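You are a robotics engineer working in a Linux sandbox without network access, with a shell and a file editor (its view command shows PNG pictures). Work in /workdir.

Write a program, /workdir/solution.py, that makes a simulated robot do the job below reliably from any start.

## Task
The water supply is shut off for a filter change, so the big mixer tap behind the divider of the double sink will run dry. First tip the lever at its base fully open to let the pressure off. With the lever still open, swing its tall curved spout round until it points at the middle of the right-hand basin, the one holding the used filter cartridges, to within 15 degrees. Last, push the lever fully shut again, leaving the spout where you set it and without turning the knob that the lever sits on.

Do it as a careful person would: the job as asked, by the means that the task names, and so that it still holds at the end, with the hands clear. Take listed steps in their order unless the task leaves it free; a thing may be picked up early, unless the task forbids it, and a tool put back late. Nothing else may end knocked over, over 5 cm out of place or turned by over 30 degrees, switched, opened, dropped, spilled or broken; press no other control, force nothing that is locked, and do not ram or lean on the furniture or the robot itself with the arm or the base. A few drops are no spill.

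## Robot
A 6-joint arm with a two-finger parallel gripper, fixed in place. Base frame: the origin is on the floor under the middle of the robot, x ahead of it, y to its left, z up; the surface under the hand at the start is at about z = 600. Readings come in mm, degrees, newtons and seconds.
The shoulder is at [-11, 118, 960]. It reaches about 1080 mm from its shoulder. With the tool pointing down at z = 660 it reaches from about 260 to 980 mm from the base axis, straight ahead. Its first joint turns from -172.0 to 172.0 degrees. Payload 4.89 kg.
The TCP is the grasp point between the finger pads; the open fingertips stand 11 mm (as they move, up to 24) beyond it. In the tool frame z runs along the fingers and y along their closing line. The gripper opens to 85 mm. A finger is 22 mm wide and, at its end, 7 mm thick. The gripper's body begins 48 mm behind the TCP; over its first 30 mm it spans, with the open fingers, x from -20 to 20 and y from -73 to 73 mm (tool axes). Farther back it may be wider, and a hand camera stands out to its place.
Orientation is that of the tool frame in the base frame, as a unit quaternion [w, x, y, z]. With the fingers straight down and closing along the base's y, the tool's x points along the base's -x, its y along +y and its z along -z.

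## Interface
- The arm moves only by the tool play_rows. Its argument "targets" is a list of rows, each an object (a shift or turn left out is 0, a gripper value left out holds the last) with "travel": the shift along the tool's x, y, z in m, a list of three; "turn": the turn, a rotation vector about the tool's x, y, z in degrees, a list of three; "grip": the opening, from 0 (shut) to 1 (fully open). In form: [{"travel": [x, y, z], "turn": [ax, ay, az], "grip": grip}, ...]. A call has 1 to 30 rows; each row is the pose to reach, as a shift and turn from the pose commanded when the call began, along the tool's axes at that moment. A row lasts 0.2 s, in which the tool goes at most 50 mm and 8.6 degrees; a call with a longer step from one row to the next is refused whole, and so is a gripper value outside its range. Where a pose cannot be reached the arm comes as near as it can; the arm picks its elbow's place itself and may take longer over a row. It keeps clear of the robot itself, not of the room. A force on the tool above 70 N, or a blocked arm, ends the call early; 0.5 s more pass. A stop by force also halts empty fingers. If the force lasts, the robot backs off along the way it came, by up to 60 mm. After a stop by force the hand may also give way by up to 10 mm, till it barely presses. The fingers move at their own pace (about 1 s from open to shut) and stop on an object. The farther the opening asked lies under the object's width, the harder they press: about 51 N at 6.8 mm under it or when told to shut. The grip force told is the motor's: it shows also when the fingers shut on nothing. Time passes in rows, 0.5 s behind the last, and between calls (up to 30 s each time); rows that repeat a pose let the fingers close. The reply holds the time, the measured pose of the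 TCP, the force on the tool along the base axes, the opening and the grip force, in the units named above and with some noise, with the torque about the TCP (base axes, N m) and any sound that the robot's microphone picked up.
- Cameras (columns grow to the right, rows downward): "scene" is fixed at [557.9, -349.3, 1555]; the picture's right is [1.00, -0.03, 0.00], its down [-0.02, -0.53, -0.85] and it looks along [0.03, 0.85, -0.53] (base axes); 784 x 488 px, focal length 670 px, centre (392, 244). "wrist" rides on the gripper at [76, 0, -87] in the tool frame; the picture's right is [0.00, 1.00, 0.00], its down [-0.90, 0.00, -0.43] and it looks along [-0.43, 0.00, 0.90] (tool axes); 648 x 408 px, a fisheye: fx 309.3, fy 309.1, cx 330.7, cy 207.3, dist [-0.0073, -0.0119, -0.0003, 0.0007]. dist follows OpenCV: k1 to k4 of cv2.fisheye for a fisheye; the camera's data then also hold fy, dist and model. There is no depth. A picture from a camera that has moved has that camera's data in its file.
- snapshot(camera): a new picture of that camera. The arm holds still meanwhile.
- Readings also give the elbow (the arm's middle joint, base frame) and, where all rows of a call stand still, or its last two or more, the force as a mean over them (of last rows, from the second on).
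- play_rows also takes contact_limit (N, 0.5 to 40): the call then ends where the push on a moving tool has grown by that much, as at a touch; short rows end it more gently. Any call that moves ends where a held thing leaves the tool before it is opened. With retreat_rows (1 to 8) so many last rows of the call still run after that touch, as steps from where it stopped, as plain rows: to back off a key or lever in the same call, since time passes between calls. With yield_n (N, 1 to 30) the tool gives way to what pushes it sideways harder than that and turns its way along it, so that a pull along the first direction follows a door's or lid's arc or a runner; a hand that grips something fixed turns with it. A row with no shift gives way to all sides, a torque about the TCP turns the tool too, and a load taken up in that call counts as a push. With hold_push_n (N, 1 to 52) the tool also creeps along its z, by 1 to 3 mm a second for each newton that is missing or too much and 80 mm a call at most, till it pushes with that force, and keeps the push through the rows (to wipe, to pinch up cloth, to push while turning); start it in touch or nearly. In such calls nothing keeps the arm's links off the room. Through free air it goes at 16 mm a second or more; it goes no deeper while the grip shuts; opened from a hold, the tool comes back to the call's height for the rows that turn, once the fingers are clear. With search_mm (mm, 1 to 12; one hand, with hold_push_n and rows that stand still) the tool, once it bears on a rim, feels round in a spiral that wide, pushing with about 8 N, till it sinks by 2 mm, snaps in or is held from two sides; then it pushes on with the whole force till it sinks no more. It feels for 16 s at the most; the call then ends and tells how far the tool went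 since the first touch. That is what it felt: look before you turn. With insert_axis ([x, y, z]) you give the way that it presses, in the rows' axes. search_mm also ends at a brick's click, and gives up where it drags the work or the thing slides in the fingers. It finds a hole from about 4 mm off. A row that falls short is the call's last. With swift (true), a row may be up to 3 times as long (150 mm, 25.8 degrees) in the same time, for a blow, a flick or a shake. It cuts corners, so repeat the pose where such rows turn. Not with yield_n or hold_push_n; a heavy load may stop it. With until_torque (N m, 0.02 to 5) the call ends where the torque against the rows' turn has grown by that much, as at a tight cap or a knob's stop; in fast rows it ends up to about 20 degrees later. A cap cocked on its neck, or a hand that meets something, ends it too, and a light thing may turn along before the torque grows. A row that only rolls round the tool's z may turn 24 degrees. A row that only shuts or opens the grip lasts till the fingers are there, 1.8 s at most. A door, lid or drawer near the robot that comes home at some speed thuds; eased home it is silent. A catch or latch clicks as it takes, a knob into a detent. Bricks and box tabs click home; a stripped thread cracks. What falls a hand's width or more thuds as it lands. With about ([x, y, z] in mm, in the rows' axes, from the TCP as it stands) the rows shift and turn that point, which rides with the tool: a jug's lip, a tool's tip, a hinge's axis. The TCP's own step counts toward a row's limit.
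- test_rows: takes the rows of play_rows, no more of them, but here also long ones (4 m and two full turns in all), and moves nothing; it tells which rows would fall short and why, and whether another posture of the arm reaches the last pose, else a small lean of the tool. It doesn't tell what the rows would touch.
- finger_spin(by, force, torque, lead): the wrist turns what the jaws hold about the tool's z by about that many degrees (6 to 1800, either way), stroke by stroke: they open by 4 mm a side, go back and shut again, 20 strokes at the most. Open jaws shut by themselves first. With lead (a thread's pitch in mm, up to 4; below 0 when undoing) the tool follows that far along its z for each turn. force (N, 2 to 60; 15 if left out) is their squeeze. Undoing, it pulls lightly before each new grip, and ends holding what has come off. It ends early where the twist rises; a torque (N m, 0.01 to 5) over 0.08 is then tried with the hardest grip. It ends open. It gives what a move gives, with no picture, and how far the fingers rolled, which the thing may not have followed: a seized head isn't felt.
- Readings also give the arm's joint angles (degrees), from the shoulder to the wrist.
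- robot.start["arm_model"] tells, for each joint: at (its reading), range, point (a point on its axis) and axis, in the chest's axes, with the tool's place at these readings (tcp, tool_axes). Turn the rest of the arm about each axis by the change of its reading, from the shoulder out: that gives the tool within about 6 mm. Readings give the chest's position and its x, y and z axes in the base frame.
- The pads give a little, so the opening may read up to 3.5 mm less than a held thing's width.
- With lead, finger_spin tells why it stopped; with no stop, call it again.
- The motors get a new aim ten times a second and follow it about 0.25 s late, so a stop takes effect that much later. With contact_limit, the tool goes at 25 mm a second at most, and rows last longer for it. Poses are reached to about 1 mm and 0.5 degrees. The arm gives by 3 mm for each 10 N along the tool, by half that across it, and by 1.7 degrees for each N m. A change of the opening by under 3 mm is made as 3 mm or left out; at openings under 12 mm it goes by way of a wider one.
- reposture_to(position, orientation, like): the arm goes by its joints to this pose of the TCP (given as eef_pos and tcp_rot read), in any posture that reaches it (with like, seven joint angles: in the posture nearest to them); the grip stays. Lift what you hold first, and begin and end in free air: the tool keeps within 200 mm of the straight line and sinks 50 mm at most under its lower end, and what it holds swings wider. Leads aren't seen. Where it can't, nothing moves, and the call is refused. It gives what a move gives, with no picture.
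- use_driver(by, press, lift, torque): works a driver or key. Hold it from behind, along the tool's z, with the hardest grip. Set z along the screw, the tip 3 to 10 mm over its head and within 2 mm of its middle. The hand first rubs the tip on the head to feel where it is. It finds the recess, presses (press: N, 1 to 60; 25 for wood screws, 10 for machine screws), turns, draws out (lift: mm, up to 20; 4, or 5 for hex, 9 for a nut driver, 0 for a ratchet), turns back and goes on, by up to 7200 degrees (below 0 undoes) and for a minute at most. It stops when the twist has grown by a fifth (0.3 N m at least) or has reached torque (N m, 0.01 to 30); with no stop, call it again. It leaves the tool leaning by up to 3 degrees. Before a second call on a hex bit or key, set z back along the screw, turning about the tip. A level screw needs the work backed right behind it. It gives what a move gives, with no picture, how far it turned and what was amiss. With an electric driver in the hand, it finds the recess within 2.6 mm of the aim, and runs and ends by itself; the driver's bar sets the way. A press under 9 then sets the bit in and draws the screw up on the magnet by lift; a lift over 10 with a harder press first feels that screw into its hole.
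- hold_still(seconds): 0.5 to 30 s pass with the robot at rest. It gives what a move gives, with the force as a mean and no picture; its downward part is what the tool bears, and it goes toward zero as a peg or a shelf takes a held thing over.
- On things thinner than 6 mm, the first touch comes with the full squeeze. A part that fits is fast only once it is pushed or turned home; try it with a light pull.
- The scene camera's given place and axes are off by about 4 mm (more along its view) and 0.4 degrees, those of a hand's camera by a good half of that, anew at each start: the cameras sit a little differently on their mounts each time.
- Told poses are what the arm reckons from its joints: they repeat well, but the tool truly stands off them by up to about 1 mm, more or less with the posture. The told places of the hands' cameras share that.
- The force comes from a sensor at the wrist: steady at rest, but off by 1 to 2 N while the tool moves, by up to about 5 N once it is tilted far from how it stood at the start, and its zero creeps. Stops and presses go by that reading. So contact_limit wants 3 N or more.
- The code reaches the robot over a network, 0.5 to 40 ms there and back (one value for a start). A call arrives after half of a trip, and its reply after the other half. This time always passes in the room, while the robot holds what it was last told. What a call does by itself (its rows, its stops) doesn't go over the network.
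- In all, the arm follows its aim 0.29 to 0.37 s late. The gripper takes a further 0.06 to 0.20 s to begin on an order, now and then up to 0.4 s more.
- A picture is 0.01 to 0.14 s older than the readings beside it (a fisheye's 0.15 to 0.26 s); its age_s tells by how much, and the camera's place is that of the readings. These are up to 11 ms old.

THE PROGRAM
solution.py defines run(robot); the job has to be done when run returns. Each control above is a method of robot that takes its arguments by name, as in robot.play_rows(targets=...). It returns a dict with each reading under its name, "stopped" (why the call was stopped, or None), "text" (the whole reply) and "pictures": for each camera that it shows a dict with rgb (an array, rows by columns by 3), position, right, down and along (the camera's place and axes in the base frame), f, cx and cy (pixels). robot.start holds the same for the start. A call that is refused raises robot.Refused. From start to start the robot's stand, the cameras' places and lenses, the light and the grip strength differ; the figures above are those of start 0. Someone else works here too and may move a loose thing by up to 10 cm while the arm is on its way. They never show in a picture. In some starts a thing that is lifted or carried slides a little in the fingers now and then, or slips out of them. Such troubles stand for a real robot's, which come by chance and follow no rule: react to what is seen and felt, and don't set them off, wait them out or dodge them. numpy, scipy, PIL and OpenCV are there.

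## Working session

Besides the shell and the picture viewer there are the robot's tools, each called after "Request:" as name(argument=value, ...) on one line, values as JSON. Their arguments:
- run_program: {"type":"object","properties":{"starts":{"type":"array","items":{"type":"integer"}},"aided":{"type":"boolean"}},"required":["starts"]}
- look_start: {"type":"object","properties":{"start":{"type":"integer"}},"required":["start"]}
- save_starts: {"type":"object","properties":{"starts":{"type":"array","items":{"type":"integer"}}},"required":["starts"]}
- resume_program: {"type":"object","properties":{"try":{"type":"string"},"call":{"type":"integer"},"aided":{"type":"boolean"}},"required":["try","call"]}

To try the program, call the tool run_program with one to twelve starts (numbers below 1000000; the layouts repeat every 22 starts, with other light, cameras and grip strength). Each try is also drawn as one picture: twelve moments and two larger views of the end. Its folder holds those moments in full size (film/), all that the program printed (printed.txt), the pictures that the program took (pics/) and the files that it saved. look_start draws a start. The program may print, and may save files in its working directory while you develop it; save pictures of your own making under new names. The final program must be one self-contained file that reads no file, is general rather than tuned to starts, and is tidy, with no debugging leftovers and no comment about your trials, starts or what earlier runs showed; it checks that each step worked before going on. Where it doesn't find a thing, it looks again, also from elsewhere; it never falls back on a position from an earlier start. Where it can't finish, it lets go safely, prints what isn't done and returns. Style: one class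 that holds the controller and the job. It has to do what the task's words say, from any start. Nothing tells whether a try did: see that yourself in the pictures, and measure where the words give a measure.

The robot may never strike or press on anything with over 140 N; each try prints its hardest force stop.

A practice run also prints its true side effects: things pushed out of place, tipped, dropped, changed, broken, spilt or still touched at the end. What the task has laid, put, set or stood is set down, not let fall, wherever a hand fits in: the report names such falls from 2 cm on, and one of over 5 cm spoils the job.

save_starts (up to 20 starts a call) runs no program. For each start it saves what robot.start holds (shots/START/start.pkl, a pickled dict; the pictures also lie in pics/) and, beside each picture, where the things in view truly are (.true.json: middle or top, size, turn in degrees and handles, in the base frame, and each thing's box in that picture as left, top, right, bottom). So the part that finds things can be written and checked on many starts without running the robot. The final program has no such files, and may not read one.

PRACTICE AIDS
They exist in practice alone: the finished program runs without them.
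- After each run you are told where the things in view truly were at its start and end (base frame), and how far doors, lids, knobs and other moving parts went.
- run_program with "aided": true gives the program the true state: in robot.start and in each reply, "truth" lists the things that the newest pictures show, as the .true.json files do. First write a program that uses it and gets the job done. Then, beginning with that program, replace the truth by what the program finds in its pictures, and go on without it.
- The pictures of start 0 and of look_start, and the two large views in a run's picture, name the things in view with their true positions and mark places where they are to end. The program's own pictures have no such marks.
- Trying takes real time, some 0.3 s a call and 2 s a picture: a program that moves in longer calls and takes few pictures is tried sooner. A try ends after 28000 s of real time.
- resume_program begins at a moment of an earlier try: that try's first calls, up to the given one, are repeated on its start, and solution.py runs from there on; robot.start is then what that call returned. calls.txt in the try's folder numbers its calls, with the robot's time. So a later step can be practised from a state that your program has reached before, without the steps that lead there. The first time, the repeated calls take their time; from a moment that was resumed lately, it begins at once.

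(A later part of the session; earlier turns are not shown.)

```bash
cd /workdir/runs/004_start0; cut -c1-200 printed.txt | sed "s/None//; s/'//g; s/heat knob/k/; s/lever/l/; s/spout/s/" | head -125
```

```text
move [ 378.3 -302.6 1255.5] err [0.  0.1 0. ] 0.0  [31.0, -12.0, 0.0, 83.9, 72.0, 89.9, 30.9] F [ 0.   0.  -0.1] []
move [ 330.9  -20.  1196.4] err [0.5 0.5 0.1] 0.32  [-1.7, -3.6, 0.0, 87.7, 90.5, 83.5, -46.1] F [-0.1 -0.8  0.1] []
move [ 285.4  -13.3 1066.7] err [-0.2 -1.  -0. ] 0.24  [-9.6, -5.3, 0.0, 123.7, 147.8, 58.3, -42.9] F [0.3 0.1 0.6] []
move [190.1 -34.8 963.6] err [-0.8 -0.1  0.5] 0.27  [5.9, 17.0, 0.0, 123.7, 184.5, 75.0, -15.0] F [-0.4 -0.   0.7] []
{l: 0.0, s: 0.0, k: -0.0}
move [169.1  41.1 965.8] err [0.4 0.5 0. ] 0.32  [-5.7, 21.9, 0.0, 106.6, 149.2, 52.4, -58.3] F [-0.6  0.1  0.1] []
{l: 0.0, s: 0.0, k: -0.0}
move [210.   0. 990.] err [-0.2 -0.2 -0.6] 0.26  [-0.8, 14.1, 0.0, 103.5, 128.3, 67.5, 21.9] F [-0.6 -0.3 -0.3] []
move [ 86.1  48.2 942.4] err [-0.4 -0.3  0.5] 0.13  [3.9, 33.4, 0.0, 83.0, 129.1, 68.2, 27.1] F [-0.1  0.4  0.8] []
move [ 64.3  40.3 892.5] err [ 0.4  0.5 -0.3] 0.11  [5.4, 38.6, 0.0, 82.6, 134.6, 68.6, 28.7] F [-0.4  0.4 -0.1] []
grip 0 9.8 50.4 [-3.1 -1.4  1.1] 19.0 {l: 0.7, s: 0.0, k: 0.0}
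  1.0 F [-3.  -0.  -0.7] T [-0.22  0.03  0.03] dp [-0.3  0.1  0. ] dR [ 0.1  0.  -0.2] 9.8  {l: 1.5, s: 0.0, k: 0.1} [] 
  2.0 F [-3.   0.  -1.1] T [-0.21  0.02  0.09] dp [-0.4  0.1 -0.2] dR [ 0.2 -0.  -0.4] 9.8  {l: 2.3, s: 0.0, k: 0.2} [] 
  3.0 F [-3.3  1.1 -2.7] T [-0.23  0.    0.06] dp [-0.6  0.2 -0.2] dR [ 0.1  0.1 -0.4] 9.8  {l: 3.2, s: 0.0, k: 0.2} [] 
  4.0 F [-4.6 -0.3 -2. ] T [-0.17 -0.05  0.02] dp [-0.2  0.  -0.2] dR [ 0.2  0.  -0.1] 9.8  {l: 4.4, s: 0.0, k: 0.2} [] 
  5.0 F [-3.7  0.5 -2.7] T [-0.33  0.    0.05] dp [-0.5  0.1 -0.3] dR [ 0.1  0.  -0.4] 9.8  {l: 5.3, s: 0.0, k: 0.2} [] 
  6.0 F [-3.8  0.6 -2.7] T [-0.3  -0.05  0.03] dp [-0.5  0.1 -0.3] dR [ 0.1  0.1 -0.4] 9.8  {l: 6.2, s: 0.0, k: 0.3} [] 
  7.0 F [-4.1 -1.3 -1.7] T [-0.1  -0.08  0.01] dp [-0.3  0.2 -0.1] dR [ 0.2 -0.  -0.3] 9.8  {l: 7.4, s: 0.0, k: 0.3} [] 
  8.0 F [-3.5  0.3 -3.3] T [-0.16 -0.11  0.08] dp [-0.5 -0.2 -0.1] dR [ 0.2  0.  -0.3] 9.8  {l: 8.2, s: 0.0, k: 0.3} [] 
  9.0 F [-4.3  0.3 -2.6] T [-0.21 -0.17 -0.05] dp [-0.5  0.  -0.1] dR [ 0.3  0.1 -0.5] 9.8  {l: 9.1, s: 0.0, k: 0.3} [] 
 10.0 F [-3.8  1.  -2.1] T [-0.29 -0.03  0.06] dp [-0.4 -0.1 -0.3] dR [ 0.3  0.  -0.2] 9.8  {l: 10.3, s: 0.0, k: 0.3} [] 
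 11.0 F [-3.3  0.3 -2.4] T [-0.22 -0.04  0.04] dp [-0.6 -0.1 -0.2] dR [ 0.2  0.1 -0.5] 9.8  {l: 11.1, s: 0.0, k: 0.4} [] 
 12.0 F [-5.6 -0.8 -0.9] T [-0.01 -0.02  0.13] dp [-0.6 -0.1 -0.4] dR [ 0.3  0.1 -0.3] 9.8  {l: 12.3, s: 0.0, k: 0.4} [] 
 13.0 F [-4.  -0.1 -2.7] T [-0.2  -0.14 -0.02] dp [-0.7 -0.  -0.4] dR [ 0.2  0.2 -0.3] 9.8  {l: 13.1, s: 0.0, k: 0.4} [] 
 14.0 F [-4.5  1.  -2.1] T [-0.35 -0.08 -0.  ] dp [-0.5 -0.1 -0.3] dR [ 0.3  0.  -0.2] 9.8  {l: 14.3, s: 0.0, k: 0.4} [] 
 15.0 F [-3.6  0.6 -2.4] T [-0.32 -0.02  0.04] dp [-0.4 -0.1 -0.1] dR [ 0.4  0.2 -0.4] 9.8  {l: 15.1, s: 0.0, k: 0.4} [] 
 16.0 F [-5.5 -1.2 -1.3] T [ 0.05 -0.12  0.17] dp [-0.4  0.3 -0.3] dR [ 0.3  0.2 -0.3] 9.8  {l: 16.3, s: 0.0, k: 0.4} [] 
 17.0 F [-5.8 -1.  -1.6] T [-0.03 -0.04  0.11] dp [-0.4 -0.2 -0.4] dR [ 0.3  0.1 -0.3] 9.8  {l: 17.2, s: 0.0, k: 0.4} [] 
 18.0 F [-3.3 -0.3 -3. ] T [-0.2  -0.06  0.1 ] dp [-0.5  0.  -0.5] dR [ 0.3  0.2 -0.6] 9.8  {l: 18.0, s: 0.0, k: 0.4} [] 
 19.0 F [-4.7 -1.1 -1.8] T [-0.03 -0.11  0.16] dp [-0.3 -0.1 -0.3] dR [ 0.2  0.2 -0.3] 9.8  {l: 19.2, s: 0.0, k: 0.4} [] 
 20.0 F [-5.2 -1.5 -1.2] T [-0.19 -0.09  0.03] dp [-0.5 -0.2 -0.1] dR [ 0.3  0.3 -0.4] 9.8  {l: 20.2, s: 0.0, k: 0.4} [] 
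 21.0 F [-4.8 -1.6 -1. ] T [ 0.   -0.07  0.06] dp [-0.6  0.1 -0.2] dR [ 0.4  0.3 -0.4] 9.8  {l: 21.1, s: 0.0, k: 0.4} [] 
 22.0 F [-4.  -0.4 -3. ] T [-0.19 -0.07  0.06] dp [-0.5  0.1 -0.4] dR [ 0.3  0.3 -0.4] 9.8  {l: 22.2, s: 0.0, k: 0.4} [] 
 23.0 F [-3.6 -1.5 -0.8] T [-0.21  0.17  0.08] dp [-0.5 -0.1 -0.3] dR [ 0.3  0.2 -0.4] 9.8  {l: 23.0, s: 0.0, k: 0.4} [] 
 24.0 F [-4.5 -1.3 -1.9] T [-0.23 -0.11 -0.02] dp [-0.6  0.1 -0.4] dR [ 0.3  0.2 -0.3] 9.8  {l: 24.2, s: 0.0, k: 0.4} [] 
 25.0 F [-5.6 -2.1 -1.3] T [-0.08 -0.11  0.1 ] dp [-0.4 -0.  -0.4] dR [ 0.3  0.3 -0.3] 9.8  {l: 25.2, s: 0.0, k: 0.5} [] 
 26.0 F [-4.1 -1.8 -1.6] T [-0.09  0.08 -0.03] dp [-0.4  0.  -0.1] dR [ 0.3  0.2 -0.3] 9.8  {l: 26.2, s: 0.0, k: 0.4} [] 
 27.0 F [-4.9 -1.8 -1.4] T [-0.26 -0.09  0.05] dp [-0.4 -0.  -0.3] dR [ 0.3  0.2 -0.3] 9.8  {l: 27.1, s: 0.0, k: 0.5} [] 
 28.0 F [-5.8 -2.5 -1.1] T [-0.06  0.02  0.11] dp [-0.7 -0.  -0.4] dR [ 0.4  0.2 -0.5] 9.8  {l: 28.0, s: 0.0, k: 0.5} [] 
 29.0 F [-6.1 -2.6 -0.9] T [-0.04  0.12  0.08] dp [-1.7 -0.  -0.2] dR [ 0.2  0.4 -1. ] 9.8  {l: 28.0, s: 0.0, k: 0.4} [] 
 30.0 F [-12.3  -2.7  -1.5] T [-0.09 -0.08 -0.78] dp [-2.8  0.  -0.2] dR [ 0.4  0.4 -1.9] 9.8  {l: 28.0, s: 0.0, k: 0.4} [] 
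 31.0 F [-14.6  -2.1  -0.2] T [ 0.1  -0.01 -1.01] dp [-3.7 -0.1 -0.3] dR [ 0.8  0.4 -2.2] 10.1  {l: 28.0, s: 0.0, k: 0.4} [] 
 32.0 F [-16.6  -2.8   0.4] T [ 0.36 -0.16 -0.9 ] dp [-4.4 -0.1 -0.3] dR [ 1.1  0.3 -2. ] 10.1  {l: 28.0, s: 0.0, k: 0.4} [] 
 33.0 F [-22.   -3.5   0.1] T [ 0.31 -0.17 -1.09] dp [-5.3 -0.1 -0.3] dR [ 1.   0.2 -2.2] 10.1  {l: 28.0, s: 0.0, k: 0.3} [] 
grip 0.42 35.5 0.2 [-0.7  0.8  0.2] 50.3 {l: 28.0, s: 0.0, k: -0.0}
move [132.1  28.3 925.2] err [ 6.5 -2.1 -2.6] 2.53  [1.2, 29.1, 0.0, 112.8, 182.7, 64.8, 55.4] F [-1.2  0.6  0.9] []
move [210.   0. 990.] err [-0.3 -1.  -0.4] 0.27  [-2.5, 12.8, 0.0, 122.0, 172.6, 62.6, 49.5] F [-0.7  0.7  0.4] []
move [169.1  41.1 965.8] err [ 0.4  0.7 -0.2] 0.34  [-5.6, 21.9, 0.0, 106.3, 148.6, 52.9, -58.6] F [-0.7  1.1  0. ] []
{l: 28.0, s: 0.0, k: -0.0}
move [190.1 -34.8 963.6] err [-0.6 -0.4  0.1] 0.25  [5.9, 16.9, 0.0, 123.7, 184.2, 75.0, -15.1] F [-0.5  1.1  0.7] []
{l: 28.0, s: 0.0, k: -0.0}
move [ 285.4  -13.3 1066.7] err [0.4 0.5 0.2] 0.06  [-9.7, -5.3, 0.0, 123.8, 148.0, 58.3, -42.8] F [-0.5  0.6 -0.2] []
move [ 177.4 -160.9 1181.4] err [-0.  -0.3  0.3] 0.28  [30.4, 0.9, 0.0, 104.8, 149.1, 109.8, 19.4] F [-0.6  0.6  0.6] []
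move [ 134.1 -121.6 1126.9] err [-0.2 -0.1  0.1] 0.39  [27.2, 9.5, 0.0, 104.0, 157.9, 107.2, 17.2] F [-0.5  1.1  1.2] []
grip 0 24.6 51.1 [-0.8  0.1  1.5] 68.9 {l: 28.0, s: 0.2, k: -0.0}
  0.5 F [-1.1  0.  -0.2] T [ 0.14 -0.05  0.16] dp [0.9 0.  0. ] dR [0.  0.1 0.2] 24.6  {l: 28.0, s: 0.8, k: -0.0} [] 
  1.0 F [-2.3 -0.2 -0.4] T [ 0.21 -0.04  0.17] dp [-0.4  0.2  0. ] dR [-0.   0.1 -0.2] 24.6  {l: 28.0, s: 1.0, k: -0.0} [] 
  2.0 F [-2.  -0.8  0.4] T [-0.27 -0.04  0.06] dp [-0.1  0.1  0.1] dR [ 0.   0.1 -0. ] 24.6  {l: 28.0, s: 2.1, k: -0.0} [] 
  3.0 F [-2.1  0.1  0.2] T [-0.24 -0.01  0.01] dp [ 0.   0.2 -0.1] dR [ 0.1  0.  -0. ] 24.6  {l: 28.0, s: 3.2, k: -0.0} [] 
  7.0 F [-0.8 -1.   0. ] T [-0.58 -0.02  0.1 ] dp [0.2 0.1 0.1] dR [0.1 0.2 0.2] 24.6  {l: 28.0, s: 7.2, k: -0.0} [] 
 12.0 F [-2.5 -1.3  0.7] T [-0.6   0.07  0.09] dp [-0.4  0.   0. ] dR [0.1 0.1 0.1] 24.6  {l: 28.0, s: 12.0, k: -0.0} [] 
 17.0 F [-2.3 -2.1  0.2] T [-0.3   0.01  0.19] dp [-0.9  0.1  0. ] dR [0.  0.2 0.2] 24.6  {l: 28.0, s: 16.9, k: -0.0} [] 
 22.0 F [-2.3 -0.1 -0.9] T [-0.01 -0.04  0.19] dp [-0.2  0.1  0. ] dR [0.1 0.2 0.2] 24.6  {l: 28.0, s: 22.1, k: -0.0} [] 
 27.0 F [-3.2 -2.3 -1.2] T [-0.03 -0.03  0.31] dp [-0.7  0.2  0. ] dR [-0.   0.2  0.2] 24.6  {l: 28.0, s: 27.0, k: -0.0} [] 
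 32.0 F [-2.5 -3.3 -0.6] T [0.2  0.01 0.19] dp [-0.4  0.2  0. ] dR [-0.   0.3  0.3] 24.6  {l: 28.0, s: 32.1, k: -0.0} [] 
 37.0 F [-3.7  0.8 -0.9] T [-0.22  0.03  0.26] dp [-0.7  0.1  0.1] dR [-0.1  0.2  0.2] 24.6  {l: 28.0, s: 37.0, k: -0.0} [] 
 42.0 F [-2.7 -1.5 -0.8] T [-0.08 -0.01  0.37] dp [-0.6  0.4  0.2] dR [-0.1  0.1  0.2] 24.6  {l: 28.0, s: 42.0, k: -0.0} [] 
 47.0 F [-3.3 -0.7 -1.1] T [ 0.05 -0.02  0.41] dp [-0.8  0.3  0.2] dR [-0.3  0.1  0.1] 24.6  {l: 28.0, s: 46.9, k: -0.0} [] 
 52.0 F [-4.4  0.2 -0.8] T [-0.14  0.21  0.2 ] dp [-0.6  0.2  0.3] dR [-0.1  0.1  0.3] 24.6  {l: 28.0, s: 52.1, k: -0.0} [] 
 57.0 F [-3.6 -3.2 -1.1] T [0.25 0.19 0.17] dp [-1.1  0.2  0.2] dR [-0.2  0.1  0.3] 24.6  {l: 28.0, s: 56.9, k: -0.0} [] 
 62.0 F [-4.3  0.5 -0.9] T [-0.12  0.    0.44] dp [-1.1  0.   0.1] dR [-0.2  0.   0.2] 24.6  {l: 28.0, s: 61.9, k: -0.0} [] 
 67.0 F [-3.8 -1.7 -1.6] T [-0.04 -0.12  0.5 ] dp [-1.6  0.3  0.2] dR [-0.2  0.   0.2] 24.6  {l: 28.0, s: 66.8, k: -0.0} [] 
 72.0 F [-4.5 -3.  -1.1] T [-0.24 -0.13  0.45] dp [-1.6  0.1  0.2] dR [-0.2 -0.1  0.2] 24.6  {l: 28.0, s: 71.8, k: -0.0} [] 
 77.0 F [-4.8 -1.3 -1.3] T [0.  0.  0.3] dp [-1.2  0.2  0. ] dR [-0.2 -0.1  0.3] 24.6  {l: 28.0, s: 76.8, k: -0.0} [] 
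grip 0.75 64.0 0.1 [-0.1 -0.4  0.6] 87.0 {l: 28.0, s: 76.8, k: -0.0}
move [ 191.9  132.4 1175. ] err [-0.5  1.1  0.1] 0.0  [-14.7, 23.0, 0.0, 67.4, 85.5, 43.2, -96.4] F [-0.5 -0.4 -0.6] []
move [ 285.4  -13.3 1066.7] err [ 0.7 -0.3 -0.5] 0.2  [-9.7, -5.3, 0.0, 123.8, 148.0, 58.3, -43.0] F [-1.   0.8  0.3] []
{l: 28.0, s: 76.8, k: -0.0}
move [ 1.851e+02 -8.000e-01  9.619e+02] err [-0.1  0.3 -0. ] 0.31  [-0.9, 18.3, 0.0, 119.0, 173.8, 62.3, -32.2] F [-1.1  0.4  0.6] []
{l: 28.0, s: 76.8, k: -0.0}
move [166.  -72.9 951.1] err [-0.4 -0.4  0.9] 0.37  [18.5, 22.8, 0.0, 121.8, 193.9, 97.1, 5.9] F [-0.3  2.   1.1] []
{l: 28.0, s: 76.8, k: -0.0}
move [210.   0. 990.] err [ 0.5  0.4 -0.7] 0.29  [6.7, 14.2, 0.0, 122.8, 183.2, 87.0, 60.3] F [-0.8  0.6  0.8] []
move [125.5   7.5 924. ] err [-0.5  0.3 -0.6] 0.25  [12.0, 30.4, 0.0, 111.4, 188.2, 90.9, 63.8] F [-0.9  0.4  0.4] []
move [ 92.6  29.9 886. ] err [-0.1 -0.3  0.3] 0.31  [11.8, 38.0, 0.0, 105.3, 189.6, 90.4, 63.3] F [-1.1  0.6  1. ] []
grip 0 9.8 50.9 [-1.8  0.9  2. ] 103.5 {l: 28.0, s: 76.8, k: 0.0}
 -1.0 F [ 0.2 -0.2 -2.3] T [ 0.01 -0.37 -0.09] dp [ 0.2 -0.2 -0. ] dR [ 0.  -0.1  0.2] 9.8  {l: 27.1, s: 76.8, k: 0.0} [] 
 -2.0 F [-0.2  0.1 -0.2] T [-0.22 -0.26  0.07] dp [ 0.2 -0.2  0.1] dR [ 0.  -0.1  0.2] 9.8  {l: 26.2, s: 76.8, k: 0.0} [] 
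 -3.0 F [ 1.4 -0.7 -1.1] T [-0.13  0.01 -0.01] dp [ 0.4 -0.1 -0. ] dR [ 0.1 -0.2  0.3] 9.8  {l: 25.3, s: 76.8, k: 0.0} [] 
 -4.0 F [-0.8 -1.7 -0.5] T [-0.06  0.09  0.08] dp [ 0.3 -0.2  0.2] dR [ 0.1 -0.2  0.2] 9.8  {l: 24.3, s: 76.8, k: 0.0} [] 
 -5.0 F [-1.  -1.2 -1.4] T [-0.4  -0.07 -0.1 ] dp [-0.  -0.2  0. ] dR [ 0.  -0.1  0.1] 9.8  {l: 23.1, s: 76.8, k: 0.0} [] 
 -6.0 F [ 0.5 -0.9 -1.4] T [-0.23  0.12 -0.02] dp [ 0.2 -0.2  0.1] dR [ 0.  -0.2  0.3] 9.8  {l: 22.3, s: 76.8, k: 0.0} [] 
 -7.0 F [-0.6 -1.6 -1.5] T [-0.22 -0.23 -0.04] dp [ 0.1 -0.   0. ] dR [ 0.1 -0.1 -0.1] 9.8  {l: 20.9, s: 76.8, k: 0.0} [] 
 -8.0 F [ 0.9 -1.6 -0.7] T [-0.14 -0.03 -0.01] dp [ 0.3 -0.3 -0.1] dR [-0.  -0.2  0.2] 9.8  {l: 20.2, s: 76.8, k: 0.0} [] 
 -9.0 F [ 0.1 -0.2 -2.5] T [-0.4  -0.05 -0.01] dp [ 0.1 -0.1  0.2] dR [ 0.1 -0.2  0.2] 9.8  {l: 19.2, s: 76.8, k: 0.0} [] 
-10.0 F [ 0.9 -0.2 -2.7] T [-0.16 -0.23 -0.02] dp [0.  0.1 0.3] dR [-0.  -0.2  0.1] 9.8  {l: 18.0, s: 76.8, k: 0.0} [] 
-11.0 F [ 1.3 -1.  -2.5] T [-0.21  0.27  0.03] dp [ 0.1 -0.   0.3] dR [ 0.1 -0.2  0.2] 9.8  {l: 17.3, s: 76.8, k: -0.0} [] 
-12.0 F [ 0.5 -0.5 -2.9] T [-0.47  0.13  0.03] dp [-0.1 -0.   0.2] dR [ 0.  -0.2 -0.1] 9.8  {l: 16.0, s: 76.8, k: 0.0} [] 
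-13.0 F [ 0.  -0.3 -3.5] T [-0.11 -0.09 -0.16] dp [ 0. -0.  0.] dR [ 0.  -0.1  0.3] 9.8  {l: 15.3, s: 76.8, k: -0.0} [] 
-14.0 F [ 2.3  0.3 -4.3] T [-0.38  0.07 -0.07] dp [ 0.2 -0.2  0.3] dR [ 0.1 -0.2  0.2] 9.8  {l: 14.1, s: 76.8, k: 0.0} [] 
-15.0 F [ 2.1  0.1 -3.1] T [-0.4   0.04 -0.08] dp [-0.1  0.1 -0. ] dR [ 0.  -0.1  0.1] 9.8  {l: 13.1, s: 76.8, k: 0.0} [] 
-16.0 F [ 0.9 -0.6 -4.5] T [-0.29 -0.18  0.04] dp [-0.  -0.1  0.1] dR [ 0.1 -0.2  0.2] 9.8  {l: 12.2, s: 76.8, k: 0.0} [] 
-17.0 F [ 0.  -0.1 -4. ] T [-0.39  0.08 -0.08] dp [ 0.3 -0.2  0.2] dR [ 0.1 -0.2  0.1] 9.8  {l: 11.1, s: 76.8, k: -0.0} [] 
-18.0 F [ 0.4 -1.  -3.1] T [-0.36 -0.11 -0.  ] dp [0.  0.2 0.1] dR [ 0.  -0.2  0.1] 9.8  {l: 10.1, s: 76.8, k: 0.0} [] 
-19.0 F [ 1.1 -0.7 -3.2] T [-0.2   0.12 -0.06] dp [0.2 0.  0.2] dR [ 0.1 -0.1  0.2] 9.8  {l: 9.2, s: 76.8, k: -0.0} [] 
-20.0 F [ 1.6 -0.5 -3. ] T [-0.31  0.09 -0.01] dp [0.3 0.  0.2] dR [ 0.  -0.3  0.3] 9.8  {l: 8.3, s: 76.8, k: 0.0} [] 
-21.0 F [ 0.6 -1.3 -3.9] T [-0.12 -0.19  0.06] dp [ 0.4 -0.1  0.1] dR [ 0.  -0.1  0.4] 9.8  {l: 7.4, s: 76.8, k: 0.0} [] 
-22.0 F [ 0.6 -1.4 -4.2] T [ 0.02 -0.22  0.03] dp [0.1 0.  0.2] dR [ 0.1 -0.1 -0. ] 9.8  {l: 6.0, s: 76.8, k: -0.0} [] 
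-23.0 F [ 1.4 -1.2 -3.9] T [-0.02  0.01 -0.04] dp [0.1 0.  0.2] dR [ 0.1 -0.2  0.1] 9.8  {l: 5.2, s: 76.8, k: -0.0} [] 
-24.0 F [-0.2 -0.5 -3.6] T [-0.36 -0.07  0.01] dp [0.4 0.  0.2] dR [ 0.  -0.1  0.4] 9.8  {l: 4.4, s: 76.8, k: 0.0} [] 
-25.0 F [-0.2 -1.6 -2.4] T [-0.19  0.19  0.09] dp [-0.1  0.1  0.3] dR [-0.  -0.1 -0.1] 9.8  {l: 3.0, s: 76.8, k: 0.0} [] 
-26.0 F [ 0.7 -1.3 -3.1] T [-0.07  0.04 -0.03] dp [ 0.3 -0.   0.3] dR [-0.  -0.2  0.2] 9.8  {l: 2.2, s: 76.8, k: -0.0} [] 
-27.0 F [ 0.1  0.2 -3.3] T [-0.44 -0.11  0.  ] dp [0.4 0.  0. ] dR [-0.  -0.3  0.2] 9.8  {l: 1.2, s: 76.8, k: 0.0} [] 
-28.0 F [ 0.2 -1.  -3. ] T [-0.35 -0.02 -0.01] dp [0.2 0.  0.3] dR [ 0.  -0.1  0.3] 9.8  {l: 0.2, s: 76.8, k: 0.0} [] 
-29.0 F [ 5.5 -3.4 -5. ] T [-0.04 -0.01  0.32] dp [1.  0.  0.2] dR [-0.1 -0.4  0.9] 9.8  {l: -0.0, s: 76.8, k: -0.0} [] 
-30.0 F [ 8.  -2.2 -5.9] T [-0.19 -0.17  0.72] dp [ 2.  -0.   0.2] dR [ 0.  -0.3  1.3] 10.1  {l: -0.0, s: 76.8, k: -0.0} [] 
-31.0 F [11.6 -1.7 -7.1] T [-0.35 -0.23  0.84] dp [ 2.8 -0.1  0.3] dR [-0.4 -0.8  1.8] 10.1  {l: -0.0, s: 76.8, k: -0.0} [] 
-32.0 F [13.1 -2.9 -6.8] T [-0.37 -0.17  1.08] dp [ 3.8 -0.1  0.2] dR [-0.3 -0.7  1.9] 10.5  {l: -0.0, s: 76.8, k: -0.0} [] 
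-33.0 F [18.  -4.2 -7.1] T [-0.37 -0.21  1.07] dp [4.7 0.  0.3] dR [-0.7 -1.   1.8] 10.9  {l: -0.0, s: 76.8, k: -0.0} [] 
grip 0.42 35.5 0.1 [-0.6  0.7  0.3] 135.0 {l: 0.0, s: 76.8, k: 0.2}
move [ 87.6  26.7 941.5] err [-4.8  0.8 -2.1] 0.0  [10.5, 30.9, 0.0, 92.7, 150.8, 84.7, 38.5] F [-0.8  0.7  0.2] []
move [210.   0. 990.] err [-1.   0.2  0.5] 0.28  [4.9, 11.8, 0.0, 111.5, 149.9, 82.0, 33.5] F [-1.5  0.6  1. ] []
move [166.  -72.9 951.1] err [ 0.4 -0.3 -0.3] 0.3  [18.5, 22.7, 0.0, 121.8, 193.4, 97.1, 6.1] F [-0.7  1.1  1.1] []
{l: 0.0, s: 76.8, k: 0.2}
move [ 1.851e+02 -8.000e-01  9.619e+02] err [-0.4  0.5  0.4] 0.43  [-1.0, 18.5, 0.0, 119.3, 174.9, 62.2, -32.1] F [-0.6 -0.1 -0.2] []
```

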